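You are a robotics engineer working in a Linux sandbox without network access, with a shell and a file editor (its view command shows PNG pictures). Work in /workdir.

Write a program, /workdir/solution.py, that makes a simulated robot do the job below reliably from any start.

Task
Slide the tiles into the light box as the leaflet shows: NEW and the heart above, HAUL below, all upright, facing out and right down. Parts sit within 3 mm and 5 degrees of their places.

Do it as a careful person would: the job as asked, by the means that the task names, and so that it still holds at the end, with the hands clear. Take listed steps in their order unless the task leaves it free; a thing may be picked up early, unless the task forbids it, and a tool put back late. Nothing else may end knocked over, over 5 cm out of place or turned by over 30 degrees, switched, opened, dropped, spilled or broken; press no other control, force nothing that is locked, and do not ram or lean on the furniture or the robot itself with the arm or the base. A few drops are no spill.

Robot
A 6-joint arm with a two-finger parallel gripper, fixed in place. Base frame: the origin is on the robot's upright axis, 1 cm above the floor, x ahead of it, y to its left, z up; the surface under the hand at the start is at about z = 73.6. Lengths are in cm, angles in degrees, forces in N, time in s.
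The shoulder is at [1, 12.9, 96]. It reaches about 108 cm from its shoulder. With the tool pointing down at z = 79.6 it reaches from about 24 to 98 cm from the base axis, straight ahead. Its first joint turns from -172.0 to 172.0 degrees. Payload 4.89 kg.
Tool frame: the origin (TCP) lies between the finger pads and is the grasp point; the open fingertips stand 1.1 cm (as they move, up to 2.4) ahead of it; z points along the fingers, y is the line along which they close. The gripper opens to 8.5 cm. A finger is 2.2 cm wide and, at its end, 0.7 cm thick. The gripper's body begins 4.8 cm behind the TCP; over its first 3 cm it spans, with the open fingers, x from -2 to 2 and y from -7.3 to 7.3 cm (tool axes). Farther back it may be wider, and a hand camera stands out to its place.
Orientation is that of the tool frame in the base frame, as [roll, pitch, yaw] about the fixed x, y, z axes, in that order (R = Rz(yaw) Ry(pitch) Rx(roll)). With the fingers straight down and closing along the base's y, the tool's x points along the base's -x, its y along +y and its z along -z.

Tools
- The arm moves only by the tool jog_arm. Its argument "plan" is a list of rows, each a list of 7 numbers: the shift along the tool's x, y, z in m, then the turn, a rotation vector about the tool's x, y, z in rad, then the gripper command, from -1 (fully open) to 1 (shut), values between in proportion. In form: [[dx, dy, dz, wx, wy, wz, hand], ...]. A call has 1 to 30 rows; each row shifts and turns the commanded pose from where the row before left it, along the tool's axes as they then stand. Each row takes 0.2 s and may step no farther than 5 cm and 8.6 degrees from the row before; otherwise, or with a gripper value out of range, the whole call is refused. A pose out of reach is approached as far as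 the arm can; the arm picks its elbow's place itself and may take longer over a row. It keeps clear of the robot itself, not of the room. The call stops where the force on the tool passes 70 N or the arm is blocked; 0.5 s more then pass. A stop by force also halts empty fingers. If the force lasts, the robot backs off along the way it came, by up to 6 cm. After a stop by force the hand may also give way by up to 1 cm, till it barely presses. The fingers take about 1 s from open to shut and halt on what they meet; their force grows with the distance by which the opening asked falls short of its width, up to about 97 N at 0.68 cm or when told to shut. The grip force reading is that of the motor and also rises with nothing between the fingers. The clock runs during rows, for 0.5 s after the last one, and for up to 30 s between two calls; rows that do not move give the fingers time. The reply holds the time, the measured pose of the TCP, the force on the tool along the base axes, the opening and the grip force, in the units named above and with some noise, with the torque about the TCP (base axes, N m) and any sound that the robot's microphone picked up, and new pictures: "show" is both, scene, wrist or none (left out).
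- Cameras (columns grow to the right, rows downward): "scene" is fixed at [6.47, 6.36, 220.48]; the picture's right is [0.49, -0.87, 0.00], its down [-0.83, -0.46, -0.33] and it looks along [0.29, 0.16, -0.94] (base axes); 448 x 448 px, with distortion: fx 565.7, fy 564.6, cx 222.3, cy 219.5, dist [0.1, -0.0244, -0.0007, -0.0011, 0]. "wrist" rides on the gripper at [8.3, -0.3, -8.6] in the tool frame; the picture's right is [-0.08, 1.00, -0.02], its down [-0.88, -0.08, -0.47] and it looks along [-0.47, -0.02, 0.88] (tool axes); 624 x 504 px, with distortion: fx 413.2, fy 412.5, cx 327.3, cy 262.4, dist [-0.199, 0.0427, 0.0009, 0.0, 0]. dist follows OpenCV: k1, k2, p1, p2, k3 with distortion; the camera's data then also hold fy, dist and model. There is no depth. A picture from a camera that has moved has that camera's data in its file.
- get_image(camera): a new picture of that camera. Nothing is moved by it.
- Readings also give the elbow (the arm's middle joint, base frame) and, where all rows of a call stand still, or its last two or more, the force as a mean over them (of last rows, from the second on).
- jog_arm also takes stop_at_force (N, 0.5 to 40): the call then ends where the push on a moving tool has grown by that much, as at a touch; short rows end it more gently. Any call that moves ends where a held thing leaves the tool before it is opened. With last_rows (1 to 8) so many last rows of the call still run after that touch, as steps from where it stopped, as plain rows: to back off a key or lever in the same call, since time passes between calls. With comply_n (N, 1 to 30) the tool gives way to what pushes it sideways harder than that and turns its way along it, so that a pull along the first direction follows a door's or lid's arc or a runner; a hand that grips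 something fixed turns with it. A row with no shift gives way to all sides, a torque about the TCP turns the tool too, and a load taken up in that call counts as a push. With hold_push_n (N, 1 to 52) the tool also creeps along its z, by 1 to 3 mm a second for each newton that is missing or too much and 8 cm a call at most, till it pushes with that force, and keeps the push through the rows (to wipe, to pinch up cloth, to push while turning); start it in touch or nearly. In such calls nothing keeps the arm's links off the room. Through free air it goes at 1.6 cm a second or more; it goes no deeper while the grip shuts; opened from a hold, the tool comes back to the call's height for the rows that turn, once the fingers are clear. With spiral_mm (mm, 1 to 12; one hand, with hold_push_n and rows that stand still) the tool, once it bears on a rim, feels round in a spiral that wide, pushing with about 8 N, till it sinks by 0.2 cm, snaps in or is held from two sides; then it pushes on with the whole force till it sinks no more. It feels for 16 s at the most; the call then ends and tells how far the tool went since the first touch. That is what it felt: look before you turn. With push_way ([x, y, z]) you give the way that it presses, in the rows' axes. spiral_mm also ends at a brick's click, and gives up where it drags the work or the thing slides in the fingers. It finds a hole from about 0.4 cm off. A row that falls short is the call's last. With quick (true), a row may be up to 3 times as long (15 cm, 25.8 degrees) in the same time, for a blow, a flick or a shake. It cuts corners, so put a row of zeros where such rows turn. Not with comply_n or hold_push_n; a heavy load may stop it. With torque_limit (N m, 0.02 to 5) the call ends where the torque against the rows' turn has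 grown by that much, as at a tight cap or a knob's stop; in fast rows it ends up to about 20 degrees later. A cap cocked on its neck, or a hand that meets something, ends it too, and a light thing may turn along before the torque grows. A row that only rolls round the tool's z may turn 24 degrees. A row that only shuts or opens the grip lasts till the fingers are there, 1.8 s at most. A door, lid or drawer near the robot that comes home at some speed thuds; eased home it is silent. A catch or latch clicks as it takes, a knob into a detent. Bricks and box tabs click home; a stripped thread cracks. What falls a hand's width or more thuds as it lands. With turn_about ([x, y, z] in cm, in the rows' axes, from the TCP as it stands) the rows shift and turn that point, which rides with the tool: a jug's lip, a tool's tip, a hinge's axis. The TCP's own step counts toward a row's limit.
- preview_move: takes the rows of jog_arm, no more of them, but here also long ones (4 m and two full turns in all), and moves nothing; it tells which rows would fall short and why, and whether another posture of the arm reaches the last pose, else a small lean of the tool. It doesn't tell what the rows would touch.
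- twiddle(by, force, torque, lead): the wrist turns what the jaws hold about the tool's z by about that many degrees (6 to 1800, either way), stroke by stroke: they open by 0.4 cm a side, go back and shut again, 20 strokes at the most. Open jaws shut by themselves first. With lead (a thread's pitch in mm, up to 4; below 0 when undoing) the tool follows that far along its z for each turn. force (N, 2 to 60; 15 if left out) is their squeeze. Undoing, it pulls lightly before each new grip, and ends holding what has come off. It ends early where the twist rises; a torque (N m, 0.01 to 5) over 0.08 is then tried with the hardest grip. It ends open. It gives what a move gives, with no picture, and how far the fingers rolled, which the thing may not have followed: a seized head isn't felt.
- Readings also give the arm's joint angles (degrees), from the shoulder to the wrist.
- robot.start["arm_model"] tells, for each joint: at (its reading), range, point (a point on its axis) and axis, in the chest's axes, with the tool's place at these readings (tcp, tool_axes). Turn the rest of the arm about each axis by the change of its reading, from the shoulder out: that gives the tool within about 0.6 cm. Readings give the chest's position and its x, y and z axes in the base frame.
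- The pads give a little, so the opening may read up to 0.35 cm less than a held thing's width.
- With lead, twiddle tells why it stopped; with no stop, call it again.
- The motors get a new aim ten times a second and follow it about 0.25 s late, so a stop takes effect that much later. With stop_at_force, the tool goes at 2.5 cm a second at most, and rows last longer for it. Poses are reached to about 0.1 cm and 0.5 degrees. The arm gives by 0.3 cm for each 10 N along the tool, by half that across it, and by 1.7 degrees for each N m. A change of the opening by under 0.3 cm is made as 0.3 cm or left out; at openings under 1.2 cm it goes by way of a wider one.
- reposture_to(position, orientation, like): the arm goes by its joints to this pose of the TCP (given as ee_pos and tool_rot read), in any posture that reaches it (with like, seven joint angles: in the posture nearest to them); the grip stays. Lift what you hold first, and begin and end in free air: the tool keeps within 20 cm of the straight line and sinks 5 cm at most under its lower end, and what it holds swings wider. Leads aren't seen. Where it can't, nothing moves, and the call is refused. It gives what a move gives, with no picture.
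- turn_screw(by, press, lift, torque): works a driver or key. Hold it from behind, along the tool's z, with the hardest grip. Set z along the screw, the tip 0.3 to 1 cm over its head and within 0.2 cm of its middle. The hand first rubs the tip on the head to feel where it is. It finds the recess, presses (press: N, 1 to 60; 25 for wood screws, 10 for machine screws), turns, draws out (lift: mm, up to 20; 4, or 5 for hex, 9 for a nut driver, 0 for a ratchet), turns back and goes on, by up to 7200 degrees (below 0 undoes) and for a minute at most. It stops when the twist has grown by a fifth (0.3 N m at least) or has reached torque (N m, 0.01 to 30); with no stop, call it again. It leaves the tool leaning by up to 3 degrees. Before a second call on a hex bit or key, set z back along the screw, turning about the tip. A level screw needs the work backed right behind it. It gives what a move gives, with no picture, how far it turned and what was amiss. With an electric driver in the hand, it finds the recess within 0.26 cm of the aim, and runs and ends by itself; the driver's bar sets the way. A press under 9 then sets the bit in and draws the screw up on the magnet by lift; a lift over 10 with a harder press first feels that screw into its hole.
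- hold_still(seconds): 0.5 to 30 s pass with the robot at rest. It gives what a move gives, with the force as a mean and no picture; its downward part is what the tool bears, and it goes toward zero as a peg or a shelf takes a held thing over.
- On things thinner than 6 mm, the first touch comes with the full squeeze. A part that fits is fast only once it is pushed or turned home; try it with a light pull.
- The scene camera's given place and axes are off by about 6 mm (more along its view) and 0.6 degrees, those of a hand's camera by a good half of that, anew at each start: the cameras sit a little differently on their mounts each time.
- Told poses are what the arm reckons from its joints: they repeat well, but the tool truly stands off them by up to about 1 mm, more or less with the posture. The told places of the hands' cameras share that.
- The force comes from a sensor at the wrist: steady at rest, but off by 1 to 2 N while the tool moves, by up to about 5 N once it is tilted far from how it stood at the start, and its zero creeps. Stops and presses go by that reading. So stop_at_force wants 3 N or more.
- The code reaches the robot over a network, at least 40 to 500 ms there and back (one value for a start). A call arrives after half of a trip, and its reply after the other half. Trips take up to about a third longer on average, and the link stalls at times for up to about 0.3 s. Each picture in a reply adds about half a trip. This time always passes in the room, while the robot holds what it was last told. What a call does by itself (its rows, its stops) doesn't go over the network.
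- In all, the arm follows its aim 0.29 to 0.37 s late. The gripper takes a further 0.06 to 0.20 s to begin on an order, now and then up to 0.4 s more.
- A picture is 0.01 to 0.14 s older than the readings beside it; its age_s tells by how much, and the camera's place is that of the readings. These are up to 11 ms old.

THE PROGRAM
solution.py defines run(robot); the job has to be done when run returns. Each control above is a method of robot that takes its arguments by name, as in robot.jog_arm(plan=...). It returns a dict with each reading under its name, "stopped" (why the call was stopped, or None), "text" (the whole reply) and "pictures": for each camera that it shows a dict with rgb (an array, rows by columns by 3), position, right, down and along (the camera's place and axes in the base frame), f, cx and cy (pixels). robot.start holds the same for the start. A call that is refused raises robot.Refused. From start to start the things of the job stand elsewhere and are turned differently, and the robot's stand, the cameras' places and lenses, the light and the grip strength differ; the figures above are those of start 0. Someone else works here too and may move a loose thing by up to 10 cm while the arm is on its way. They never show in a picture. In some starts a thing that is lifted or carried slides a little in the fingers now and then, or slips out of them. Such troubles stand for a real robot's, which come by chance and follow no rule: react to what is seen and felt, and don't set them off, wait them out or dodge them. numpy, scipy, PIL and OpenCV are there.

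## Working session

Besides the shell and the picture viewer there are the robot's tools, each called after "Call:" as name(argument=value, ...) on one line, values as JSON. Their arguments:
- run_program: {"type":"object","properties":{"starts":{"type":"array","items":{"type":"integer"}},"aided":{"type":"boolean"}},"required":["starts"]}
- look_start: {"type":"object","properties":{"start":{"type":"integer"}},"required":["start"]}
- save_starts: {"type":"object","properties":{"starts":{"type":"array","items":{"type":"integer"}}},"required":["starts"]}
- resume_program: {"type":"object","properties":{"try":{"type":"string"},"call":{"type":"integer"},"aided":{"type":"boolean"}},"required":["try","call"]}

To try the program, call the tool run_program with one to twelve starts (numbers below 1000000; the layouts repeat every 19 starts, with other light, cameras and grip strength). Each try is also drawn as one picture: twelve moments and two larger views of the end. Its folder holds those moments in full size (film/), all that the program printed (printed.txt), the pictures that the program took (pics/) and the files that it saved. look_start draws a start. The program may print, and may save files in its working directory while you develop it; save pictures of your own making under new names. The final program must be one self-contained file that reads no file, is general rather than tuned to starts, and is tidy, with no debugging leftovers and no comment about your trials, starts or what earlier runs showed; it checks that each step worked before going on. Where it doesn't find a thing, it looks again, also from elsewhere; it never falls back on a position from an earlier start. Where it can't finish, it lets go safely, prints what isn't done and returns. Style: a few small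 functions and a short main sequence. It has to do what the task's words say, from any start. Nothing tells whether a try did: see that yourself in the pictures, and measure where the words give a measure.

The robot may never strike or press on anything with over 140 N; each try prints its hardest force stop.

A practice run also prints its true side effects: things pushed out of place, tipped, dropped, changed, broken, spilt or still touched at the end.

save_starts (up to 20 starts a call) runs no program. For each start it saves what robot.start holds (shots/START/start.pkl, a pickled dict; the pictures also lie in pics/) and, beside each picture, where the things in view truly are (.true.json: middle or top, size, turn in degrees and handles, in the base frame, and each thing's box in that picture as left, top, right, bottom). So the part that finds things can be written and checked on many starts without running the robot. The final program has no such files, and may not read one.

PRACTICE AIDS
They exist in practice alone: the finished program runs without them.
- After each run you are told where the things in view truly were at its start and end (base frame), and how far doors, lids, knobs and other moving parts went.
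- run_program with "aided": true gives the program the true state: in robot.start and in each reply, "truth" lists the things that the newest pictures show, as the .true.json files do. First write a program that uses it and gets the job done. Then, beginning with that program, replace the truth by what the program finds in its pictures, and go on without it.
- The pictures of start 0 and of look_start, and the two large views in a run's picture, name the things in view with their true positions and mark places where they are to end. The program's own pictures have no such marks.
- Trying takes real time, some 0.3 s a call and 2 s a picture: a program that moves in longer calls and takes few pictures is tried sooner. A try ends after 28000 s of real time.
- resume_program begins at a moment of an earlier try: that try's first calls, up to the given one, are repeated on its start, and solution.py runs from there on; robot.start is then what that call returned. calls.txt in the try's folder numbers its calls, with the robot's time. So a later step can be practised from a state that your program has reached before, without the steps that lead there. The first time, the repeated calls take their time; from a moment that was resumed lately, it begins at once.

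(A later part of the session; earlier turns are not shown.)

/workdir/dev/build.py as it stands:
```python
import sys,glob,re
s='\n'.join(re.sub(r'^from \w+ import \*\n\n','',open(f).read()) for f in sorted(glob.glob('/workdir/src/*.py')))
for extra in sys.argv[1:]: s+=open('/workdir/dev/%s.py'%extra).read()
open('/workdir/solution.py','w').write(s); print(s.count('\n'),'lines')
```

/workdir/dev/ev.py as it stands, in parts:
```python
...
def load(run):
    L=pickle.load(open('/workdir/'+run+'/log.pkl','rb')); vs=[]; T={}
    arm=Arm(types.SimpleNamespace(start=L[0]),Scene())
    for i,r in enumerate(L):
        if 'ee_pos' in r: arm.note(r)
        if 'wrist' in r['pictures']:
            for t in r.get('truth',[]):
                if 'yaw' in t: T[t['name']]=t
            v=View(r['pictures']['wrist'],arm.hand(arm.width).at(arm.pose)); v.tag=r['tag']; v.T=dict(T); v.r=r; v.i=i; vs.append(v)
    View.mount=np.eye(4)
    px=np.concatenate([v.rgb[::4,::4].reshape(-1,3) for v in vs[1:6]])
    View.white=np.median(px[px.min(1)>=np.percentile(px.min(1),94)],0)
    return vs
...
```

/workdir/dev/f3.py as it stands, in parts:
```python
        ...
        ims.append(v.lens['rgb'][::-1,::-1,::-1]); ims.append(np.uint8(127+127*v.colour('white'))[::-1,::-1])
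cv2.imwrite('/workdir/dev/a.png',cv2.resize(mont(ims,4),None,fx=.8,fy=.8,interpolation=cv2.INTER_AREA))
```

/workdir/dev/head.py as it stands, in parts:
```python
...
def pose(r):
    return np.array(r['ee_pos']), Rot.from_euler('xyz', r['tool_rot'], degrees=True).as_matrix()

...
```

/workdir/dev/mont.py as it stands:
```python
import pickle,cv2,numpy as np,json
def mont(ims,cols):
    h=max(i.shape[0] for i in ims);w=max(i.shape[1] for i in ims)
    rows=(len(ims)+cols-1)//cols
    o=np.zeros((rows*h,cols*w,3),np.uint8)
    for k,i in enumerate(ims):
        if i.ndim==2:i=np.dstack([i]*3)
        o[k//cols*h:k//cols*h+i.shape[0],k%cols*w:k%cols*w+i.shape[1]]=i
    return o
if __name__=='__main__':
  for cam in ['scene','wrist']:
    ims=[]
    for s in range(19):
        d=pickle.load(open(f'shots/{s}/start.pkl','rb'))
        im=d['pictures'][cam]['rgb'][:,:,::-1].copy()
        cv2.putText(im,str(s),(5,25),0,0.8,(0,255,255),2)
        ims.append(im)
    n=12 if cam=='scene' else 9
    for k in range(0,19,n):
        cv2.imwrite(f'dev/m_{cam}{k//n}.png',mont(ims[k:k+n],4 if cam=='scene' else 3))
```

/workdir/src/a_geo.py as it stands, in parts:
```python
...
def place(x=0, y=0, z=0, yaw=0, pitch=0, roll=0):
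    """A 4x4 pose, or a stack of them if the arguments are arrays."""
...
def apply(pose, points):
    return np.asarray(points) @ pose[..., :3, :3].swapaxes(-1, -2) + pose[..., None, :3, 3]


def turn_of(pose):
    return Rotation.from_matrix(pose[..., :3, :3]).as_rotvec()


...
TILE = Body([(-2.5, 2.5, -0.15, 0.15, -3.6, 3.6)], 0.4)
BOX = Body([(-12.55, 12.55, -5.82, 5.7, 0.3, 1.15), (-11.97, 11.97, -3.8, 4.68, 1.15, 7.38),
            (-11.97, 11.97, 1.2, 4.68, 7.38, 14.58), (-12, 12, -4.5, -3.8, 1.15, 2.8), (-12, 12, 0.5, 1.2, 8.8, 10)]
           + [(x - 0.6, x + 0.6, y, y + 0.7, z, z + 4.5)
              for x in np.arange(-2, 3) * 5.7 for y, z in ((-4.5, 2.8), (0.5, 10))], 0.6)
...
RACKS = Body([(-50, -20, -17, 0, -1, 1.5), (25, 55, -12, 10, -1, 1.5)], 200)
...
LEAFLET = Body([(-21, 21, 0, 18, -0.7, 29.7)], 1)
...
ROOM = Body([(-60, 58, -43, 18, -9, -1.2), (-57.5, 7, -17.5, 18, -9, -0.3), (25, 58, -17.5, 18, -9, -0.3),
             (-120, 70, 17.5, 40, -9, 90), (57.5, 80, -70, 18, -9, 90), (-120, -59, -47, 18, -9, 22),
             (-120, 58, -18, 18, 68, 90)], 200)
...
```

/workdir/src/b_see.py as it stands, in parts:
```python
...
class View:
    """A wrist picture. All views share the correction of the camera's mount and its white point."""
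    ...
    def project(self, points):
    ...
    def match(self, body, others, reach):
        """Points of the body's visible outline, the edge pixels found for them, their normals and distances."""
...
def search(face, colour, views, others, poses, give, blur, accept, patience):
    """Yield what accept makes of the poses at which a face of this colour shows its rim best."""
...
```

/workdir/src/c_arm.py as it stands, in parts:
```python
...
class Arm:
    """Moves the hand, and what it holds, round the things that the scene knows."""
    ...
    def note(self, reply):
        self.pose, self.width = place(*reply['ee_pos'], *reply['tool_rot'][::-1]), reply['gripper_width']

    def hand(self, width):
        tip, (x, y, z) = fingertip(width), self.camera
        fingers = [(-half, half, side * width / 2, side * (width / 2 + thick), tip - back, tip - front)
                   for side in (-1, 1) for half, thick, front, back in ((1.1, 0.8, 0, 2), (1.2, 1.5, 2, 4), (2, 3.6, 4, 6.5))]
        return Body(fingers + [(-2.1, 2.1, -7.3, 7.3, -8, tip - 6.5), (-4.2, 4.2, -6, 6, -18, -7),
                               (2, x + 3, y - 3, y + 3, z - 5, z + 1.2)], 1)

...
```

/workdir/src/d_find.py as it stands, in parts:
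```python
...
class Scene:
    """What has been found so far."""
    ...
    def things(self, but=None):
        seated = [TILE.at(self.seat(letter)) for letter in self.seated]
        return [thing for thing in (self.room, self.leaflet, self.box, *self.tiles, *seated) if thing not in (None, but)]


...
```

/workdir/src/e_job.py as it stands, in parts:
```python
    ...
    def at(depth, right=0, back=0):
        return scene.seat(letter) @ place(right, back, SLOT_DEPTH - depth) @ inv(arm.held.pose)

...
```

Call:
run_program(starts=[1,5,8,15,17,10], aided=true)

```text
start 1: the program ran to its end; ended at 4402 s after 2005 calls; force stops 0; side effects: none; picture: runs/011_start1/film.png
truly, at the start (base frame, cm): light box middle [53.3, 23.3, 82.2], turned -47.0 degrees; letter n tile middle [85.5, -9.3, 78.5], turned 129.0 degrees; letter e tile middle [28.8, 49.6, 78.5], turned -51.0 degrees; letter w tile middle [35.4, 55.0, 78.5], turned 129.0 degrees; heart tile middle [96.5, -9.6, 78.5], turned -53.0 degrees; letter h tile middle [45.5, 42.6, 78.5], turned 129.0 degrees; letter a tile middle [31.3, 42.6, 78.5], turned -34.0 degrees; letter u tile middle [88.2, 3.3, 78.5], turned 129.0 degrees; letter l tile middle [80.0, -6.0, 78.5], turned -43.0 degrees
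truly, at the end (base frame, cm): light box middle [53.4, 23.2, 82.2], turned -47.0 degrees; letter n tile middle [48.2, 30.2, 87.9], turned -47.0 degrees; letter e tile middle [28.8, 49.6, 78.5], turned -51.0 degrees; letter w tile middle [35.4, 55.0, 78.5], turned 129.0 degrees; heart tile middle [96.5, -9.6, 78.5], turned -53.0 degrees; letter h tile middle [45.5, 42.6, 78.5], turned 129.0 degrees; letter a tile middle [31.3, 42.6, 78.5], turned -34.0 degrees; letter u tile middle [88.2, 3.3, 78.5], turned 129.0 degrees; letter l tile middle [80.0, -6.0, 78.5], turned -43.0 degrees; pink backdrop board middle [66.1, 24.6, 75.1], turned -51.0 degrees; letter o tile middle [40.4, 48.8, 78.5], turned -51.0 degrees; title sign leaflet middle [52.7, 52.4, 88.2], turned -51.0 degrees
E: the tile is not in sight; trying again
E: the tile is not in sight; trying again
E: the tile is not in sight; trying again
E: the tile is not in sight; trying again
E: the tile is not in sight; trying again
E: the tile is not in sight; trying again
E: the tile is not in sight; trying again
E: the tile is not in sight; trying again
E: the tile is not in sight; trying again
E: the tile is not in sight; trying again
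E: the tile is not in sight; trying again
E: the tile is not in sight; trying again
Stopped: E could not be fitted. Not done: E W heart H A U L
t 4401.8 calls 2006 cpu 1755 ['N']

start 5: the program ran to its end; ended at 1533 s after 783 calls; force stops 0; side effects: none; picture: runs/011_start5/film.png
truly, at the start (base frame, cm): light box middle [48.1, 42.4, 82.4], turned -37.0 degrees; letter n tile middle [97.9, 14.5, 78.7], turned -45.0 degrees; letter e tile middle [84.9, 25.8, 78.7], turned 136.0 degrees; letter w tile middle [25.7, 68.1, 78.7], turned 142.0 degrees; heart tile middle [26.2, 56.3, 78.7], turned 138.0 degrees; letter h tile middle [84.1, 13.4, 78.7], turned -50.0 degrees; letter a tile middle [38.5, 59.5, 78.7], turned 138.0 degrees; letter u tile middle [80.1, 19.8, 78.7], turned 138.0 degrees; letter l tile middle [20.9, 63.8, 78.7], turned 138.0 degrees; pink backdrop board middle [61.6, 45.0, 75.4], turned -42.0 degrees
truly, at the end (base frame, cm): light box middle [48.1, 42.4, 82.4], turned -37.0 degrees; letter n tile middle [41.8, 48.4, 88.1], turned -37.0 degrees; letter e tile middle [46.4, 44.9, 88.1], turned -37.0 degrees; letter w tile middle [50.9, 41.5, 88.1], turned -37.0 degrees; heart tile middle [55.5, 38.0, 88.1], turned -37.0 degrees; letter h tile middle [38.8, 44.4, 80.9], turned -37.0 degrees; letter a tile middle [43.3, 40.9, 80.9], turned -37.0 degrees; letter u tile middle [47.9, 37.5, 80.9], turned -37.0 degrees; letter l tile middle [52.5, 34.0, 80.9], turned -37.0 degrees; pink backdrop board middle [61.6, 45.0, 75.4], turned -42.0 degrees; title sign leaflet middle [44.1, 70.3, 88.4], turned -42.0 degrees; letter o tile middle [32.5, 64.8, 78.7], turned -42.0 degrees
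H: the tile is not in the fingers; trying again
H: the tile is not in the fingers; trying again
H: the tile is not in sight; trying again
t 1533.2 calls 784 cpu 266 ['N', 'E', 'W', 'heart', 'H', 'A', 'U', 'L']

start 8: the program did not end by itself; ended at 3664 s after 1426 calls; force stops 0; side effects: tile e was dropped, not set down; picture: runs/011_start8/film.png
truly, at the start (base frame, cm): light box middle [35.5, 43.3, 82.6], turned -52.0 degrees; letter n tile middle [73.6, 16.7, 78.9], turned 139.0 degrees; letter e tile middle [13.7, 72.0, 78.9], turned 139.0 degrees; letter w tile middle [25.7, 61.5, 78.9], turned -41.0 degrees; heart tile middle [12.7, 57.9, 78.9], turned 119.0 degrees; letter h tile middle [74.2, 29.5, 78.9], turned 139.0 degrees; letter a tile middle [65.4, 20.6, 78.9], turned 131.0 degrees; letter u tile middle [8.1, 65.6, 78.9], turned -41.0 degrees; letter l tile middle [86.2, 19.0, 78.9], turned 139.0 degrees; letter t tile middle [79.6, 11.4, 78.9], turned -41.0 degrees
truly, at the end (base frame, cm): light box middle [35.5, 43.3, 82.6], turned -52.0 degrees; letter n tile middle [31.0, 50.6, 88.3], turned -52.0 degrees; letter e tile middle [7.6, 72.0, 77.8], turned 26.0 degrees; letter w tile middle [25.7, 61.5, 78.9], turned -41.0 degrees; heart tile middle [12.7, 57.9, 78.9], turned 119.0 degrees; letter h tile middle [74.2, 29.5, 78.9], turned 139.0 degrees; letter a tile middle [65.4, 20.6, 78.9], turned 131.0 degrees; letter u tile middle [8.1, 65.6, 78.9], turned -41.0 degrees; letter l tile middle [86.2, 19.0, 78.9], turned 139.0 degrees; letter t tile middle [79.6, 11.4, 78.9], turned -41.0 degrees
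truly, parts that move: white carton front bottom flap turns from 90 (shut) to 0 (open) degrees: 0 at the start, 0 to 0 on the way, 0 at the end; white carton left bottom flap turns from 90 (shut) to 0 (open) degrees: 0 at the start, 0 to 0 on the way, 0 at the end; white carton right bottom flap turns from 90 (shut) to 0 (open) degrees: -0 at the start, -0 to -0 on the way, -0 at the end; white carton back bottom flap turns from 90 (shut) to 0 (open) degrees: 0 at the start, 0 to 0 on the way, 0 at the end
N: the tile is not in sight; trying again
N: the tile is not in sight; trying again
N: the tile is not in sight; trying again
N: the tile is not in the fingers; trying again
N: the tile is not in sight; trying again
E: the tile is not in the fingers; trying again
E: the tile is not in sight; trying again
E: the tile is not in sight; trying again

start 15: the program ran to its end; ended at 1548 s after 740 calls; force stops 0; side effects: none; picture: runs/011_start15/film.png
truly, at the start (base frame, cm): light box middle [49.6, 32.5, 83.6], turned -49.0 degrees; letter n tile middle [23.6, 65.8, 80.0], turned -39.0 degrees; letter e tile middle [36.1, 55.8, 80.0], turned 141.0 degrees; letter w tile middle [79.5, 18.1, 80.0], turned 141.0 degrees; heart tile middle [18.3, 59.2, 80.0], turned 141.0 degrees; letter h tile middle [24.5, 54.2, 80.0], turned -39.0 degrees; letter a tile middle [83.6, 24.5, 80.0], turned -20.0 degrees; letter u tile middle [98.3, 15.8, 80.0], turned -39.0 degrees; letter l tile middle [84.4, 11.1, 80.0], turned 134.0 degrees; pink backdrop board middle [59.9, 42.3, 76.6], turned -39.0 degrees; white carton right bottom flap middle [50.0, 38.0, 149.5], turned to -0.0 degrees (shut 90.0, open 0.0); white carton back bottom flap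 middle [49.1, 38.2, 150.2], turned to 0.0 degrees (shut 90.0, open 0.0); title sign leaflet middle [41.1, 66.8, 89.7], turned -39.0 degrees
truly, at the end (base frame, cm): light box middle [49.6, 32.4, 83.6], turned -50.0 degrees; letter n tile middle [44.9, 39.4, 89.4], turned -50.0 degrees; letter e tile middle [48.6, 35.1, 89.3], turned -50.0 degrees; letter w tile middle [52.2, 30.8, 89.3], turned -50.0 degrees; heart tile middle [56.0, 26.5, 89.2], turned -50.0 degrees; letter h tile middle [41.0, 36.3, 82.2], turned -50.0 degrees; letter a tile middle [44.8, 32.0, 82.1], turned -50.0 degrees; letter u tile middle [48.5, 27.6, 82.1], turned -49.0 degrees; letter l tile middle [52.2, 23.3, 82.0], turned -50.0 degrees; pink backdrop board middle [59.9, 42.3, 76.6], turned -39.0 degrees
truly, parts that move: white carton right bottom flap turns from 90 (shut) to 0 (open) degrees: -0 at the start, -0 to -0 on the way, -0 at the end; white carton back bottom flap turns from 90 (shut) to 0 (open) degrees: 0 at the start, 0 to 0 on the way, 0 at the end; white carton front bottom flap turns from 90 (shut) to 0 (open) degrees: 0 at the start, 0 to 0 on the way, 0 at the end; white carton left bottom flap turns from 90 (shut) to 0 (open) degrees: 0 at the start, 0 to 0 on the way, 0 at the end
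heart: the tile is not in sight; trying again
t 1547.6 calls 741 cpu 387 ['N', 'E', 'W', 'heart', 'H', 'A', 'U', 'L']

start 17: the program ran to its end; ended at 4407 s after 1969 calls; force stops 0; side effects: none; picture: runs/011_start17/film.png
truly, at the start (base frame, cm): light box middle [58.2, 42.3, 81.6], turned -126.0 degrees; letter n tile middle [28.7, 78.7, 78.1], turned 138.0 degrees; letter e tile middle [23.0, 72.4, 78.1], turned 138.0 degrees; letter w tile middle [88.8, 35.6, 78.1], turned 138.0 degrees; heart tile middle [87.0, 21.3, 78.1], turned -44.0 degrees; letter h tile middle [100.7, 25.0, 78.1], turned -42.0 degrees; letter a tile middle [82.1, 28.2, 78.1], turned 138.0 degrees; letter u tile middle [29.0, 67.0, 78.1], turned -42.0 degrees; letter l tile middle [40.6, 68.0, 78.1], turned -42.0 degrees
truly, at the end (base frame, cm): light box middle [58.1, 42.4, 81.6], turned -125.0 degrees; letter n tile middle [63.8, 48.7, 87.5], turned -125.0 degrees; letter e tile middle [60.6, 44.1, 87.4], turned -125.0 degrees; letter w tile middle [57.2, 39.5, 87.3], turned -126.0 degrees; letter h tile middle [100.7, 25.0, 78.1], turned -42.0 degrees; letter u tile middle [29.0, 67.0, 78.1], turned -42.0 degrees; letter l tile middle [40.6, 68.0, 78.1], turned -42.0 degrees; pink backdrop board middle [63.8, 53.4, 74.7], turned -42.0 degrees; letter o tile middle [34.7, 73.4, 78.1], turned -42.0 degrees; title sign leaflet middle [46.2, 78.8, 87.7], turned -42.0 degrees
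truly, parts that move: white carton front bottom flap turns from 90 (shut) to 0 (open) degrees: 0 at the start, 0 to 0 on the way, 0 at the end; white carton left bottom flap turns from 90 (shut) to 0 (open) degrees: 0 at the start, 0 to 0 on the way, 0 at the end; white carton right bottom flap turns from 90 (shut) to 0 (open) degrees: -0 at the start, -0 to -0 on the way, -0 at the end; white carton back bottom flap turns from 90 (shut) to 0 (open) degrees: 0 at the start, 0 to 0 on the way, 0 at the end
W: the tile is not in sight; trying again
W: the tile is not in sight; trying again
W: the tile is not in sight; trying again
W: the tile is not in sight; trying again
W: the tile is not in sight; trying again
W: the tile is not in sight; trying again
W: the tile is not in sight; trying again
W: the tile is not in sight; trying again
W: the tile is not in sight; trying again
W: the tile is not in sight; trying again
W: the tile is not in sight; trying again
Stopped: W could not be fitted. Not done: W heart H A U L
t 4406.4 calls 1970 cpu 1550 ['N', 'E']

start 10: the program ran to its end; ended at 2280 s after 968 calls; force stops 0; side effects: none; picture: runs/011_start10/film.png
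truly, at the start (base frame, cm): light box middle [55.0, 46.1, 82.1], turned -37.0 degrees; letter n tile middle [43.1, 60.6, 78.4], turned -46.0 degrees; letter e tile middle [85.2, 21.5, 78.4], turned 137.0 degrees; letter w tile middle [27.3, 67.3, 78.4], turned 137.0 degrees; heart tile middle [31.6, 59.8, 78.4], turned 118.0 degrees; letter h tile middle [90.2, 27.0, 78.4], turned 141.0 degrees; letter a tile middle [33.2, 73.5, 78.4], turned 137.0 degrees; letter u tile middle [91.0, 16.0, 78.4], turned -43.0 degrees; letter l tile middle [102.6, 16.1, 78.4], turned 143.0 degrees
truly, at the end (base frame, cm): light box middle [55.0, 46.1, 82.1], turned -37.0 degrees; letter n tile middle [48.7, 52.0, 87.8], turned -37.0 degrees; letter e tile middle [53.3, 48.6, 87.8], turned -37.0 degrees; letter w tile middle [57.9, 45.2, 87.8], turned -37.0 degrees; heart tile middle [62.4, 41.7, 87.8], turned -37.0 degrees; letter h tile middle [45.7, 48.1, 80.6], turned -37.0 degrees; letter a tile middle [50.2, 44.7, 80.6], turned -37.0 degrees; letter u tile middle [54.8, 41.2, 80.6], turned -37.0 degrees; letter l tile middle [59.4, 37.8, 80.6], turned -37.0 degrees; pink backdrop board middle [67.5, 47.2, 75.0], turned -43.0 degrees; title sign leaflet middle [50.7, 73.1, 88.1], turned -43.0 degrees; letter o tile middle [39.0, 68.0, 78.4], turned -43.0 degrees
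truly, parts that move: white carton front bottom flap turns from 90 (shut) to 0 (open) degrees: 0 at the start, 0 to 0 on the way, 0 at the end; white carton left bottom flap turns from 90 (shut) to 0 (open) degrees: 0 at the start, 0 to 0 on the way, 0 at the end
N: the tile is not in sight; trying again
W: the tile is not in sight; trying again
W: the tile is not in sight; trying again
W: the tile is not in sight; trying again
t 2279.8 calls 969 cpu 603 ['N', 'E', 'W', 'heart', 'H', 'A', 'U', 'L']
```

```bash
cd /workdir && grep -v '       ' runs/011_start1/trace.txt | cut -c1-260 | head -120
```

```text
  69.2   37 measure (True, None, array([ -36.14,  -15.54,    3.53,    0.  ,    0.  , -163.99]), [0.82, 0.84, 0.85, 0.57, 0.0, 0.39, 0.38, 0.22, 0.0, 0.0, 0.0, 0.85]) [0s]
  69.2   37 measure (True, None, array([-27.12,  -4.47,   3.6 ,   0.  ,   0.  , 179.7 ]), [0.78, 0.78, 0.82, 0.83, 0.0, 0.78, 0.0, 0.77, 0.72, 0.0, 0.0, 0.83]) [0s]
  69.2   37 measure (False, None, array([-40.54,  -0.52,   3.56,   1.62,  -3.44, 106.22]), [0.53, 0.53, 0.17, 0.25, 0.0, 0.52, 0.19, 0.0, 0.0, 0.0, 0.0, 0.29]) [0s]
  69.2   37 measure (True, None, array([ 46.35,  -6.54,   3.69,   0.  ,   0.  , 179.93]), [0.0, 0.0, 0.0, 0.0, 0.85, 0.0, 0.0, 0.0, 0.69, 0.85, 0.83, 0.0]) [0s]
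  69.2   37 measure (False, None, array([-51.02,  -0.22,   3.98,  14.18,  -0.8 , 116.45]), [0.21, 0.19, 0.23, 0.0, 0.0, 0.0, 0.0, 0.0, 0.0, 0.0, 0.0, 0.03]) [1s]
  69.2   37 measure (True, None, array([-35.14,  -4.51,   3.61,   0.  ,   0.  , 177.92]), [0.85, 0.85, 0.85, 0.85, 0.0, 0.75, 0.78, 0.47, 0.0, 0.0, 0.0, 0.87]) [0s]
  69.2   37 measure (False, None, array([-40.37,  -0.57,   3.42,   0.21,  14.15, 105.98]), [0.46, 0.51, 0.35, 0.22, 0.0, 0.28, 0.08, 0.0, 0.0, 0.0, 0.0, 0.29]) [1s]
  69.2   37 measure (False, None, array([-24.64,   0.14,   4.84,   0.82,  -2.88,  88.77]), [0.69, 0.69, 0.64, 0.18, 0.0, 0.17, 0.19, 0.12, 0.13, 0.0, 0.0, 0.19]) [1s]
  69.2   37 measure (True, None, array([-43.08,  -4.6 ,   3.7 ,   0.  ,   0.  , 177.72]), [0.7, 0.74, 0.76, 0.48, 0.0, 0.53, 0.69, 0.0, 0.0, 0.0, 0.0, 0.7]) [0s]
  69.2   37 measure (True, None, array([  32.35,   -8.78,    3.71,    0.  ,    0.  , -173.05]), [0.0, 0.0, 0.0, 0.0, 0.83, 0.0, 0.0, 0.0, 0.87, 0.83, 0.89, 0.0]) [1s]
  69.2   37 measure (True, None, array([  38.32,   -6.55,    3.71,    0.  ,    0.  , -179.84]), [0.0, 0.0, 0.0, 0.0, 0.71, 0.0, 0.0, 0.0, 0.7, 0.78, 0.85, 0.0]) [1s]
  69.2   37 measure (True, None, array([-40.83,   0.51,   3.37,   5.53,   0.  , 104.41]), [0.72, 0.66, 0.5, 0.22, 0.0, 0.26, 0.34, 0.0, 0.0, 0.0, 0.0, 0.72]) [1s]
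  69.2   37 measure (True, None, array([-43.19, -13.05,   3.65,   0.  ,   0.  , 176.63]), [0.76, 0.8, 0.78, 0.27, 0.0, 0.0, 0.5, 0.0, 0.0, 0.0, 0.0, 0.74]) [1s]
  69.2   37 measure (True, None, array([-43.08,  -4.61,   3.72,   0.  ,   0.  , 177.65]), [0.58, 0.66, 0.66, 0.44, 0.0, 0.53, 0.68, 0.0, 0.0, 0.0, 0.0, 0.58]) [1s]
  69.2   37 measure (False, None, array([-29.79,  -2.22,   3.34,  -3.39,  -1.56,  98.65]), [0.29, 0.31, 0.43, 0.44, 0.0, 0.41, 0.14, 0.43, 0.0, 0.0, 0.0, 0.24]) [1s]
  69.2   37 measure (True, None, array([-51.96,   1.52,   2.32,  12.42,  26.67, 115.69]), [0.71, 0.71, 0.58, 0.0, 0.0, 0.0, 0.0, 0.0, 0.0, 0.0, 0.0, 0.5]) [1s]
  69.2   37 measure (False, None, array([-40.44,  -0.42,   3.57,   0.46,   7.17, 107.96]), [0.48, 0.44, 0.26, 0.15, 0.0, 0.08, 0.27, 0.0, 0.0, 0.0, 0.0, 0.33]) [1s]
  69.2   37 measure (False, None, array([  -9.57,  -14.53,    3.51,   -1.67,   -4.23, -165.65]), [0.47, 0.47, 0.17, 0.27, 0.23, 0.29, 0.12, 0.07, 0.24, 0.0, 0.0, 0.0]) [1s]
  69.2   37 measure (False, None, array([-24.6 ,  -0.18,   4.2 ,   2.46,  -0.73,  86.69]), [0.68, 0.68, 0.28, 0.11, 0.0, 0.27, 0.15, 0.32, 0.13, 0.0, 0.0, 0.14]) [1s]
  69.2   37 measure (False, None, array([-50.64,  -0.62,   4.37,  14.36,  -2.61, 115.2 ]), [0.45, 0.4, 0.24, 0.0, 0.0, 0.0, 0.0, 0.0, 0.0, 0.0, 0.0, 0.07]) [1s]
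  69.2   37 measure (True, None, array([-40.73,   0.08,   3.42,   5.5 ,  -2.78, 104.09]), [0.73, 0.74, 0.5, 0.22, 0.0, 0.22, 0.3, 0.0, 0.0, 0.0, 0.0, 0.7]) [1s]
  69.2   37 measure (True, None, array([ 30.36,   3.43,   3.68,   0.  ,   0.  , 179.47]), [0.0, 0.0, 0.0, 0.58, 0.7, 0.53, 0.0, 0.0, 0.81, 0.78, 0.86, 0.0]) [1s]
  69.2   37 measure (True, None, array([-30.81,   0.52,   2.87,   7.61,  -3.56, 175.25]), [0.62, 0.62, 0.27, 0.2, 0.0, 0.11, 0.0, 0.0, 0.0, 0.0, 0.0, 0.33]) [1s]
  69.2   37 measure (True, None, array([ 45.6 ,   1.73,   3.71,   0.  ,   0.  , 178.56]), [0.0, 0.0, 0.0, 0.0, 0.76, 0.0, 0.0, 0.0, 0.67, 0.85, 0.85, 0.0]) [1s]
  69.2   37 survey (array([ -7.19, -10.67,   0.02,   0.08,  -0.18,   3.61]), array([-30.13,  -2.37,   0.81, -30.  ,  -0.17,  -0.29]), array([ 0.11, -0.13, -0.49]), 'A(-36.1,-15.5,3.5) None(-27.1,-4.5,3.6) T(46.4,-6.5,3.7) O(-35.1,-4.5,3.6) None(-43.1,-4.6,3.7)
 111.5   43 choose ('N', 'N') [3s]
 125.5   49 measure (True, 'T', array([46.31, -6.54,  3.61,  0.  ,  0.  ,  0.7 ]), [0.85, 0.85]) [0s]
 125.5   49 measure (False, 'L', array([32.35, -8.78,  3.71,  0.  ,  0.  ,  6.95]), [0.59, 0.83]) [0s]
 125.5   49 measure (False, 'N', array([  38.32,   -6.55,    3.71,    0.  ,    0.  , -179.84]), [0.5, 0.7]) [0s]
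 125.5   49 measure (True, None, array([ 30.33,   3.39,   3.66,   0.  ,   0.  , 176.06]), [0.85, 0.8]) [0s]
 125.5   49 measure (True, 'heart', array([45.59,  1.76,  3.64,  0.  ,  0.  , -1.51]), [0.88, 0.77]) [0s]
 134.6   55 measure (True, None, array([ 45.59,   1.76,   3.64,   0.  ,   0.  , 178.35]), [0.85, 0.68, 0.79, 0.64]) [0s]
 134.6   55 measure (True, None, array([45.59,  1.77,  3.63,  0.  ,  0.  , -1.94]), [0.85, 0.68, 0.79, 0.64]) [0s]
 134.6   55 measure (True, None, array([  32.37,   -8.73,    3.6 ,    0.  ,    0.  , -172.31]), [0.6, 0.85, 0.85, 0.85]) [0s]
 134.6   55 measure (True, None, array([38.34, -6.52,  3.63,  0.  ,  0.  ,  0.1 ]), [0.44, 0.82, 0.8, 0.65]) [0s]
 134.6   55 look_round A(-36.1,-15.5,3.5) H(-27.1,-4.5,3.6) T(46.3,-6.5,3.6) O(-35.1,-4.5,3.6) W(-43.1,-4.6,3.7) E(-43.2,-13.1,3.6) None(30.3,3.4,3.7) heart(45.6,1.8,3.6) L(32.4,-8.7,3.6) None(38.3,-6.5,3.6) [11s]
 156.3   62 choose ('N', 'N') [3s]
 172.2   69 measure (True, 'T', array([46.32, -6.54,  3.62,  0.  ,  0.  ,  0.52]), [0.83, 0.85]) [0s]
 172.2   69 measure (True, 'U', array([ 30.33,   3.37,   3.65,   0.  ,   0.  , 176.3 ]), [0.81, 0.83]) [0s]
 172.2   69 measure (True, 'heart', array([45.59,  1.76,  3.62,  0.  ,  0.  , -1.66]), [0.88, 0.75]) [0s]
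 172.2   69 measure (False, 'L', array([32.37, -8.73,  3.6 ,  0.  ,  0.  ,  7.69]), [0.6, 0.85]) [0s]
 172.2   69 measure (False, 'N', array([  38.34,   -6.52,    3.63,    0.  ,    0.  , -179.9 ]), [0.44, 0.65]) [0s]
 181.5   75 measure (True, None, array([ 45.59,   1.75,   3.63,   0.  ,   0.  , 177.72]), [0.79, 0.62, 0.79, 0.79]) [0s]
 181.5   75 measure (True, None, array([45.59,  1.74,  3.64,  0.  ,  0.  , -1.77]), [0.85, 0.65, 0.79, 0.79]) [0s]
 181.5   75 measure (True, None, array([  32.38,   -8.75,    3.6 ,    0.  ,    0.  , -172.26]), [0.6, 0.85, 0.85, 0.84]) [0s]
 181.5   75 measure (True, None, array([46.32, -6.55,  3.64,  0.  ,  0.  ,  0.27]), [0.81, 0.85, 0.79, 0.64]) [0s]
 181.5   75 measure (True, None, array([  46.32,   -6.55,    3.64,    0.  ,    0.  , -179.7 ]), [0.83, 0.85, 0.79, 0.64]) [0s]
 181.5   75 measure (True, None, array([  38.34,   -6.54,    3.62,    0.  ,    0.  , -179.94]), [0.42, 0.73, 0.86, 0.65]) [0s]
 181.5   75 look_round A(-36.1,-15.5,3.5) H(-27.1,-4.5,3.6) T(46.3,-6.5,3.6) O(-35.1,-4.5,3.6) W(-43.1,-4.6,3.7) E(-43.2,-13.1,3.6) U(30.3,3.4,3.6) heart(45.6,1.8,3.6) L(32.4,-8.8,3.6) None(38.3,-6.5,3.6) [10s]
 198.1   79 choose ('N', 'N') [2s]
 214.2   86 measure (True, 'T', array([46.34, -6.54,  3.64,  0.  ,  0.  ,  0.6 ]), [0.85, 0.85]) [0s]
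 214.2   86 measure (True, 'U', array([ 30.35,   3.38,   3.67,   0.  ,   0.  , 176.14]), [0.85, 0.8]) [0s]
 214.2   86 measure (True, 'heart', array([45.6 ,  1.75,  3.65,  0.  ,  0.  , -1.66]), [0.88, 0.75]) [0s]
 214.2   86 measure (True, 'L', array([32.38, -8.73,  3.59,  0.  ,  0.  ,  7.89]), [0.62, 0.85]) [0s]
 214.2   86 measure (False, 'N', array([  38.34,   -6.54,    3.62,    0.  ,    0.  , -179.94]), [0.44, 0.82]) [0s]
 223.7   92 measure (True, None, array([ 45.6 ,   1.74,   3.66,   0.  ,   0.  , 177.98]), [0.85, 0.66, 0.79, 0.79]) [0s]
 223.7   92 measure (True, None, array([45.6 ,  1.73,  3.66,  0.  ,  0.  , -1.86]), [0.85, 0.66, 0.79, 0.79]) [0s]
 223.7   92 measure (True, None, array([46.34, -6.55,  3.66,  0.  ,  0.  ,  0.36]), [0.85, 0.78, 0.79, 0.64]) [0s]
 223.7   92 measure (True, None, array([  46.34,   -6.55,    3.66,    0.  ,    0.  , -179.66]), [0.85, 0.79, 0.79, 0.64]) [0s]
 223.7   92 measure (True, None, array([38.36, -6.53,  3.61,  0.  ,  0.  ,  0.07]), [0.46, 0.82, 0.84, 0.65]) [0s]
 223.7   92 look_round A(-36.1,-15.5,3.5) H(-27.1,-4.5,3.6) T(46.3,-6.5,3.6) O(-35.1,-4.5,3.6) W(-43.1,-4.6,3.7) E(-43.2,-13.1,3.6) U(30.4,3.4,3.7) heart(45.6,1.8,3.6) L(32.4,-8.7,3.6) None(38.4,-6.5,3.6) [10s]
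 240.1   96 choose ('N', 'N') [2s]
 256.3  103 measure (True, 'T', array([46.31, -6.57,  3.63,  0.  ,  0.  ,  0.73]), [0.85, 0.85]) [0s]
 256.3  103 measure (True, 'U', array([ 30.35,   3.3 ,   3.71,   0.  ,   0.  , 176.  ]), [0.83, 0.78]) [0s]
 256.3  103 measure (True, 'heart', array([45.58,  1.72,  3.64,  0.  ,  0.  , -1.38]), [0.88, 0.81]) [0s]
 256.3  103 measure (False, 'L', array([32.38, -8.73,  3.59,  0.  ,  0.  ,  7.89]), [0.6, 0.85]) [0s]
 256.3  103 measure (False, 'N', array([  38.36,   -6.53,    3.61,    0.  ,    0.  , -179.93]), [0.44, 0.71]) [0s]
 265.9  109 measure (True, None, array([ 45.58,   1.72,   3.68,   0.  ,   0.  , 177.98]), [0.85, 0.71, 0.79, 0.79]) [0s]
 265.9  109 measure (True, None, array([45.58,  1.72,  3.69,  0.  ,  0.  , -1.37]), [0.85, 0.74, 0.79, 0.67]) [0s]
 265.9  109 measure (True, None, array([  32.39,   -8.76,    3.65,    0.  ,    0.  , -172.32]), [0.6, 0.85, 0.85, 0.82]) [0s]
 265.9  109 measure (True, None, array([46.32, -6.57,  3.71,  0.  ,  0.  ,  0.54]), [0.85, 0.79, 0.79, 0.67]) [0s]
 265.9  109 measure (True, None, array([  46.32,   -6.57,    3.71,    0.  ,    0.  , -179.42]), [0.85, 0.79, 0.79, 0.67]) [0s]
 265.9  109 measure (False, None, array([ 39.47,  -5.39,   2.83,  46.84,  -3.7 , -52.23]), [0.23, 0.11, 0.35, 0.07]) [0s]
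 265.9  109 measure (True, None, array([  38.34,   -6.56,    3.68,    0.  ,    0.  , -179.88]), [0.43, 0.8, 0.82, 0.65]) [0s]
 265.9  109 look_round A(-36.1,-15.5,3.5) H(-27.1,-4.5,3.6) T(46.3,-6.6,3.6) O(-35.1,-4.5,3.6) W(-43.1,-4.6,3.7) E(-43.2,-13.1,3.6) U(30.4,3.3,3.7) heart(45.6,1.7,3.6) L(32.4,-8.8,3.6) None(38.3,-6.6,3.7) [12s]
 283.7  113 choose ('N', 'N') [2s]
 300.0  120 measure (True, 'T', array([46.31, -6.56,  3.64,  0.  ,  0.  ,  0.64]), [0.85, 0.85]) [0s]
 300.0  120 measure (True, 'U', array([ 30.34,   3.35,   3.69,   0.  ,   0.  , 176.08]), [0.85, 0.82]) [0s]
 300.0  120 measure (True, 'heart', array([45.58,  1.74,  3.65,  0.  ,  0.  , -1.72]), [0.88, 0.79]) [0s]
 300.0  120 measure (False, 'L', array([32.39, -8.76,  3.65,  0.  ,  0.  ,  7.68]), [0.62, 0.83]) [0s]
 300.0  120 measure (False, 'N', array([  38.34,   -6.56,    3.68,    0.  ,    0.  , -179.88]), [0.46, 0.7]) [0s]
 309.6  126 measure (True, None, array([ 45.59,   1.75,   3.65,   0.  ,   0.  , 178.43]), [0.85, 0.68, 0.79, 0.64]) [0s]
 309.6  126 measure (True, None, array([45.58,  1.75,  3.65,  0.  ,  0.  , -1.52]), [0.85, 0.68, 0.79, 0.64]) [0s]
 309.6  126 measure (True, None, array([  32.38,   -8.74,    3.59,    0.  ,    0.  , -172.34]), [0.6, 0.85, 0.85, 0.83]) [0s]
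 309.6  126 measure (True, None, array([38.35, -6.53,  3.61,  0.  ,  0.  ,  0.12]), [0.42, 0.76, 0.83, 0.65]) [0s]
 309.6  126 look_round A(-36.1,-15.5,3.5) H(-27.1,-4.5,3.6) T(46.3,-6.6,3.6) O(-35.1,-4.5,3.6) W(-43.1,-4.6,3.7) E(-43.2,-13.1,3.6) U(30.3,3.4,3.7) heart(45.6,1.7,3.6) L(32.4,-8.7,3.6) None(38.4,-6.5,3.6) [11s]
 326.1  130 choose ('N', 'N') [2s]
 342.4  137 measure (True, 'T', array([46.3 , -6.57,  3.63,  0.  ,  0.  ,  0.68]), [0.85, 0.85]) [0s]
 342.4  137 measure (True, 'U', array([ 30.33,   3.31,   3.7 ,   0.  ,   0.  , 175.96]), [0.76, 0.78]) [0s]
 342.4  137 measure (True, 'heart', array([45.57,  1.72,  3.65,  0.  ,  0.  , -1.44]), [0.88, 0.81]) [0s]
 342.4  137 measure (False, 'L', array([32.38, -8.74,  3.59,  0.  ,  0.  ,  7.66]), [0.6, 0.85]) [0s]
 342.4  137 measure (False, 'N', array([  38.35,   -6.53,    3.61,    0.  ,    0.  , -179.88]), [0.44, 0.69]) [0s]
 352.4  143 measure (True, None, array([ 45.57,   1.72,   3.68,   0.  ,   0.  , 178.55]), [0.84, 0.74, 0.79, 0.64]) [0s]
 352.4  143 measure (True, None, array([45.57,  1.72,  3.68,  0.  ,  0.  , -1.43]), [0.84, 0.74, 0.79, 0.64]) [0s]
 352.4  143 measure (True, None, array([  32.37,   -8.75,    3.61,    0.  ,    0.  , -172.09]), [0.6, 0.85, 0.85, 0.85]) [0s]
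 352.4  143 measure (True, None, array([46.31, -6.57,  3.69,  0.  ,  0.  ,  0.52]), [0.85, 0.79, 0.79, 0.67]) [0s]
 352.4  143 measure (True, None, array([  46.31,   -6.57,    3.69,    0.  ,    0.  , -179.48]), [0.82, 0.79, 0.79, 0.67]) [0s]
 352.4  143 measure (True, None, array([38.34, -6.54,  3.64,  0.  ,  0.  ,  0.27]), [0.42, 0.78, 0.84, 0.65]) [0s]
 352.4  143 look_round A(-36.1,-15.5,3.5) H(-27.1,-4.5,3.6) T(46.3,-6.6,3.6) O(-35.1,-4.5,3.6) W(-43.1,-4.6,3.7) E(-43.2,-13.1,3.6) U(30.3,3.3,3.7) heart(45.6,1.7,3.6) L(32.4,-8.8,3.6) None(38.3,-6.5,3.6) [12s]
 369.6  147 choose ('N', 'N') [2s]
 386.1  154 measure (True, 'T', array([46.32, -6.53,  3.61,  0.  ,  0.  ,  0.59]), [0.85, 0.85]) [0s]
 386.1  154 measure (True, 'U', array([ 30.33,   3.38,   3.67,   0.  ,   0.  , 176.19]), [0.83, 0.78]) [0s]
 386.1  154 measure (True, 'heart', array([45.59,  1.77,  3.64,  0.  ,  0.  , -1.64]), [0.88, 0.77]) [0s]
 386.1  154 measure (True, 'L', array([32.37, -8.73,  3.58,  0.  ,  0.  ,  7.75]), [0.63, 0.85]) [0s]
 386.1  154 measure (True, 'N', array([ 38.23,  -6.49,   3.58,   0.  ,   0.  , 177.94]), [0.69, 0.63]) [0s]
 386.1  154 look_round A(-36.1,-15.5,3.5) H(-27.1,-4.5,3.6) T(46.3,-6.5,3.6) O(-35.1,-4.5,3.6) W(-43.1,-4.6,3.7) E(-43.2,-13.1,3.6) U(30.3,3.4,3.7) heart(45.6,1.8,3.6) L(32.4,-8.7,3.6) N(38.2,-6.5,3.6) [3s]
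 386.1  154 plan ('N', array([ 38.23,  -6.49,   3.58,   0.  ,   0.  , 177.94]), True, 0.3, array([-0.,  0., -1.]), array([0., 0., 4.])) [0s]
 394.1  158 measure (True, 'N', array([ 38.33,  -6.51,   3.63,   0.  ,   0.  , 179.81]), [0.5, 0.8, 0.85]) [0s]
 413.7  168 boxsup 0.87 [-0.01 -0.01 -0.01]
 413.7  168 box_in_place (np.True_, ()) [0s]
 430.7  177 boxsup 0.83 [ 0.06 -0.07 -0.07]
 430.7  177 box_in_place (np.True_, ()) [0s]
 435.2  180 insert (True, ('N',)) [1s]
 441.0  183 read [(0.9, 'N', -0.05), (0.74, 'H', -0.05)]
 441.0  183 is_seated (True, ('N',)) [1s]
 441.0  183 choose ('E', 'E') [0s]
 449.8  189 measure (True, 'A', array([-36.19, -15.58,   3.58,   0.  ,   0.  ,  16.9 ]), [0.85, 0.83]) [0s]
 449.8  189 measure (True, 'O', array([-35.17,  -4.56,   3.66,   0.  ,   0.  ,   1.54]), [0.85, 0.83]) [0s]
 449.8  189 measure (True, 'W', array([ -43.17,   -4.5 ,    3.6 ,    0.  ,    0.  , -179.72]), [0.69, 0.83]) [0s]
 449.8  189 measure (False, 'E', array([-43.19, -13.05,   3.65,   0.  ,   0.  ,  -3.37]), [0.67, 0.37]) [0s]
```

```bash
cd /workdir && cat > dev/lg.py <<'EOF'
import sys,pickle,time,glob,types,re,os
sys.path[:0]=['/workdir/src','/workdir/dev']
from e_job import *
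import d_find,e_job,b_see,c_arm
from mont import mont
np.set_printoptions(suppress=True,linewidth=170,precision=2,legacy='1.25')
class Log:
    def __init__(s,run):
        s.run=run; s.L=pickle.load(open('/workdir/runs/'+run+'/log.pkl','rb'))
        s.arm=Arm(types.SimpleNamespace(start=s.L[0]),Scene())
        s.pics=[i for i,r in enumerate(s.L) if i and r['pictures']]
    def tagged(s,pat): return [i for i in s.pics if re.search(pat,s.L[i]['tag'])]
    def view(s,i):
        r=s.L[i]; s.arm.note(r if 'ee_pos' in r else s.L[i-1]); p=dict(r['pictures']['wrist']); p['rgb']=cv2.imdecode(p['rgb'],1)
        v=View(p,s.arm.hand(s.arm.width).at(s.arm.pose)); v.i=i; v.tag=r['tag']; View.mount,View.white=r['mount'],r['white']
        v.T={t['name']:t for t in r.get('truth',[]) if 'yaw' in t}
        return v
    def scene(s,i):
        d=s.L[i].get('scene'); sc=Scene()
        if not d: return sc
        sc.room,sc.leaflet,sc.box,sc.seated=ROOM.at(d['room']),LEAFLET.at(d['leaflet']),BOX.at(d['box']),d['seated']
        for l,p in d['tiles']: t=TILE.at(p); t.letter=l; sc.tiles.append(t)
        return sc
def draw(v,bodies,others=[],sc=1,crop=None):
    im=cv2.resize(v.lens['rgb'][...,::-1],None,fx=sc,fy=sc,interpolation=cv2.INTER_CUBIC if sc>1 else cv2.INTER_AREA)
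    for b in bodies:
        local,px,nm,off=v.match(b,[o for o in others if o is not b],7)
        if len(local):
          for u,o in zip(v.project(apply(b.pose,local)),off): cv2.circle(im,tuple(np.int32(((u+.5)*sc-.5)*16)),14,(0,255,0) if abs(o)<1.6 else (0,0,255),-1,cv2.LINE_AA,4)
    if crop is not None:
        c=v.project(crop[0][None])[0]*sc; im=cv2.getRectSubPix(im,(int(crop[1]*sc),)*2,(float(c[0]),float(c[1])))
    im=im[::-1,::-1].copy(); cv2.putText(im,'%s %s'%(v.i,v.tag.replace('/picture','')[-25:]),(5,20),0,.5,(0,255,255),1); return im
def tpose(t,dz=0): return place(*np.add(t['centre'],[0,0,dz]),t['yaw'])
def err(A,B):
    D=inv(A)@B; return np.round(np.r_[D[:3,3],np.degrees(turn_of(D))],2)
if __name__=='__main__':
    run,cols,sc,pat=sys.argv[1:5]; G=Log(run); ims=[]
    ids=[i for i in G.pics for a in pat.split(',') if int(a.split('-')[0])<=i<=int(a.split('-')[-1])] if pat[0].isdigit() else G.tagged(pat)
    for i in ids[:24]:
        v=G.view(i); S=G.scene(i); ims.append(draw(v,[] if sys.argv[5:] or not S.room else S.tiles+[S.box],S.things(),float(sc)))
    cv2.imwrite('/workdir/dev/a.png',mont(ims,int(cols)))
EOF
python3 dev/lg.py 011_start1 3 1 63-69,157,184-195
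```

```text
(no output)
```

View /workdir/dev/a.png

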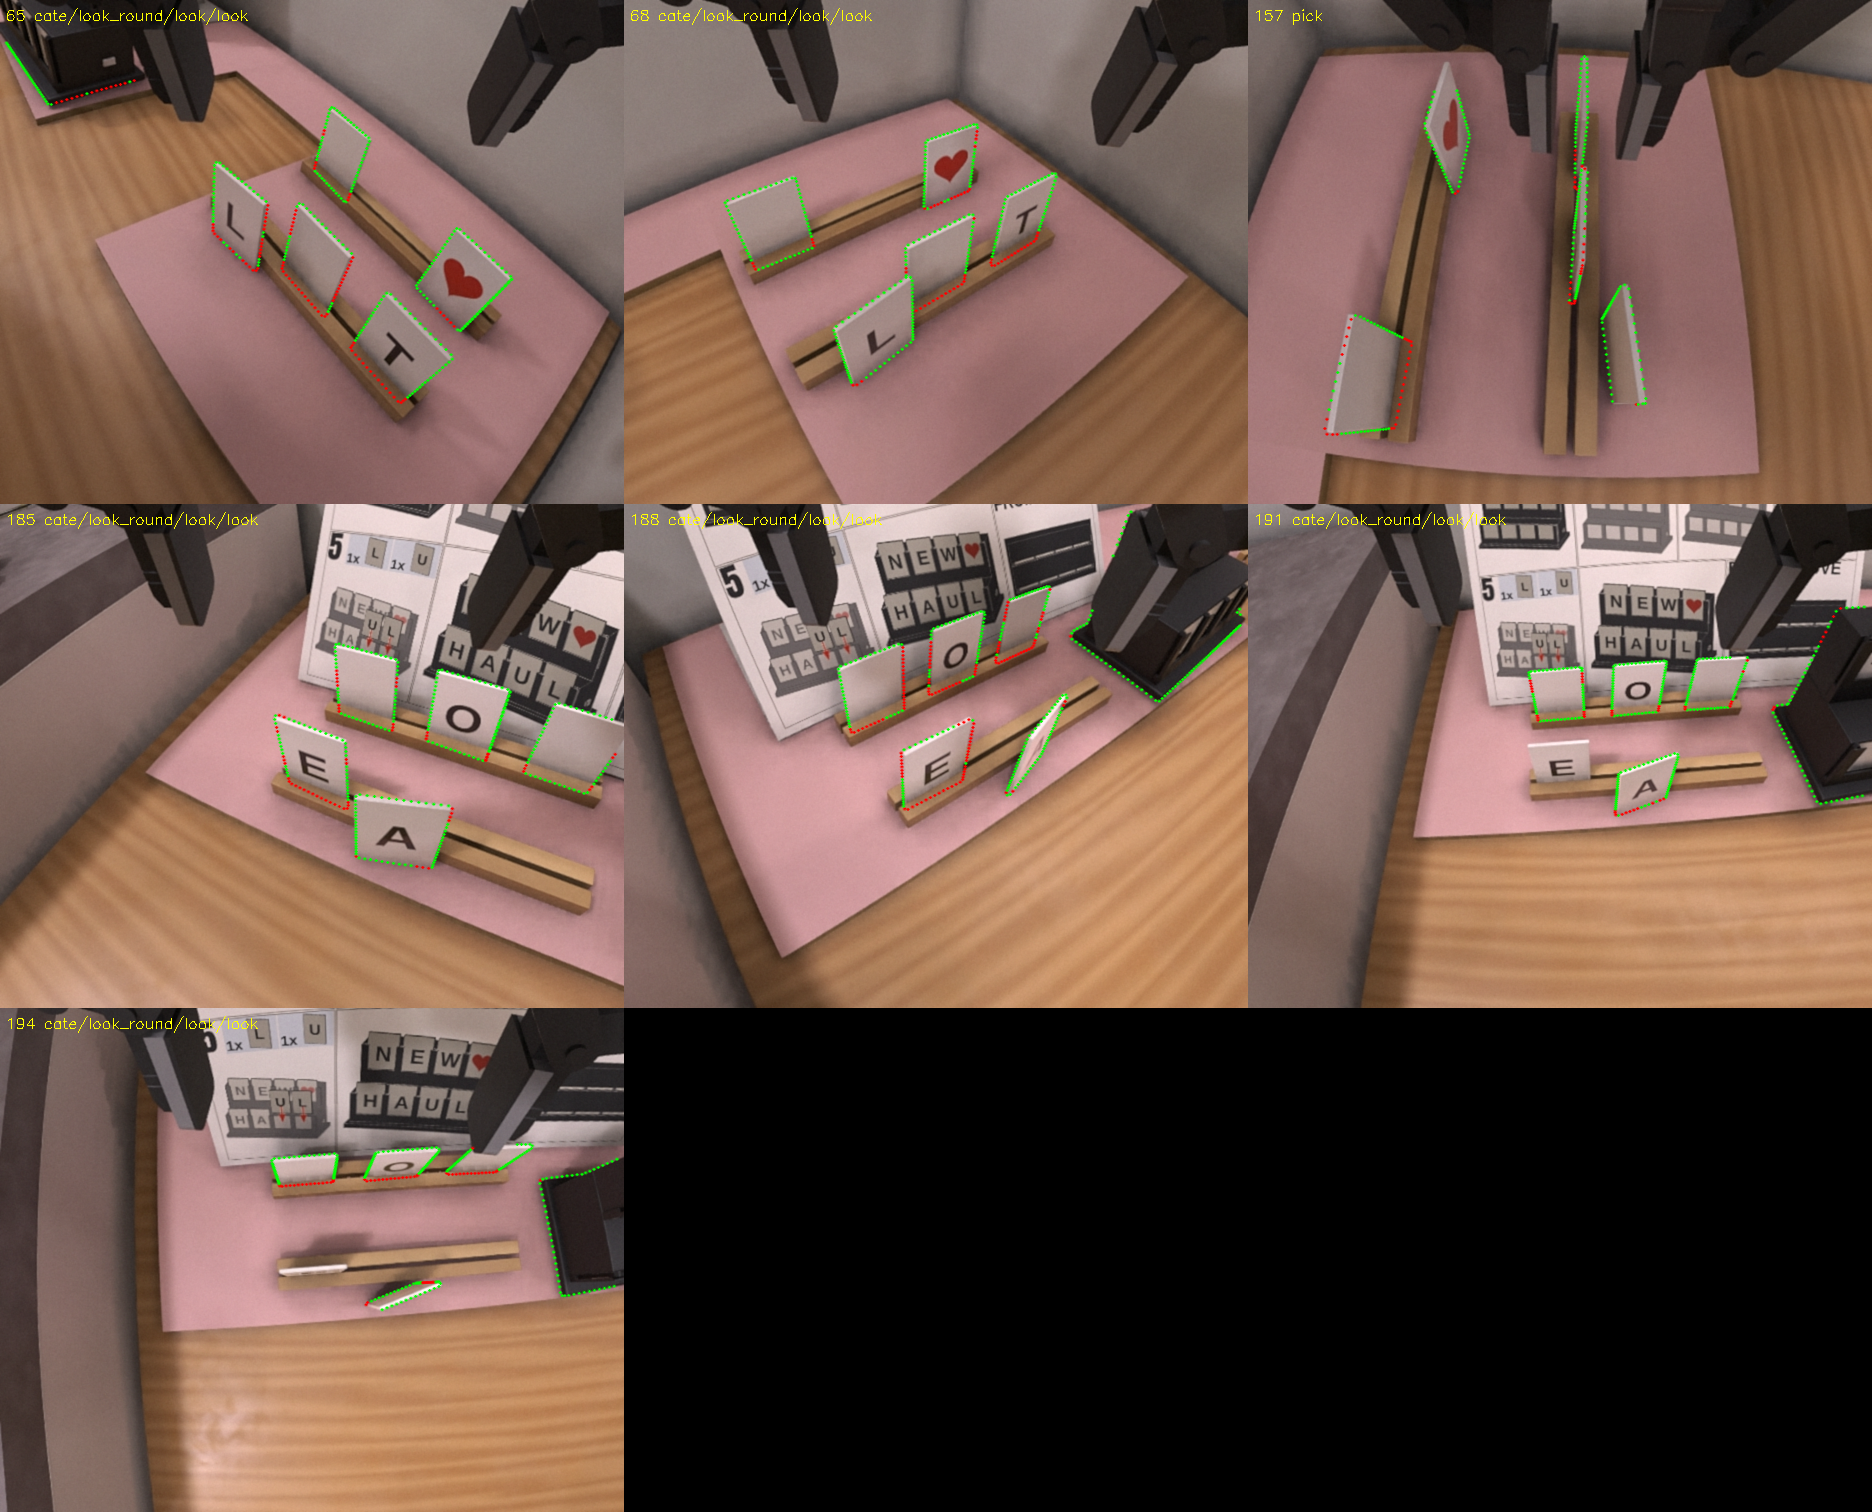

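```bash
cd /workdir && cat > dev/g1.py <<'EOF'
from lg import *
G=Log('011_start1'); ims=[]
for i,l in ((65,'N'),(188,'E'),(185,'E')):
    v=G.view(i); S=G.scene(i); t=[t for t in S.tiles if t.letter==l][0]
    c=v.project(t.pose[None,:3,3])[0]; o=np.int32(c-60); im=cv2.resize(v.lens['rgb'][o[1]:o[1]+120,o[0]:o[0]+120,::-1],None,fx=5,fy=5,interpolation=cv2.INTER_CUBIC)
    local,px,nm,off=v.match(t,S.things(t)+[RACKS.at(S.room.pose)],7)
    for u in px: cv2.circle(im,tuple(np.int32((u-o+.5)*5)),2,(255,0,0),-1)
    for u in v.project(apply(t.pose,local)): cv2.circle(im,tuple(np.int32((u-o+.5)*5)),1,(0,255,0),-1)
    ims.append(im[::-1,::-1])
cv2.imwrite('a.png',mont(ims,3))
EOF
cd dev && python3 g1.py
```

```text
(no output)
```

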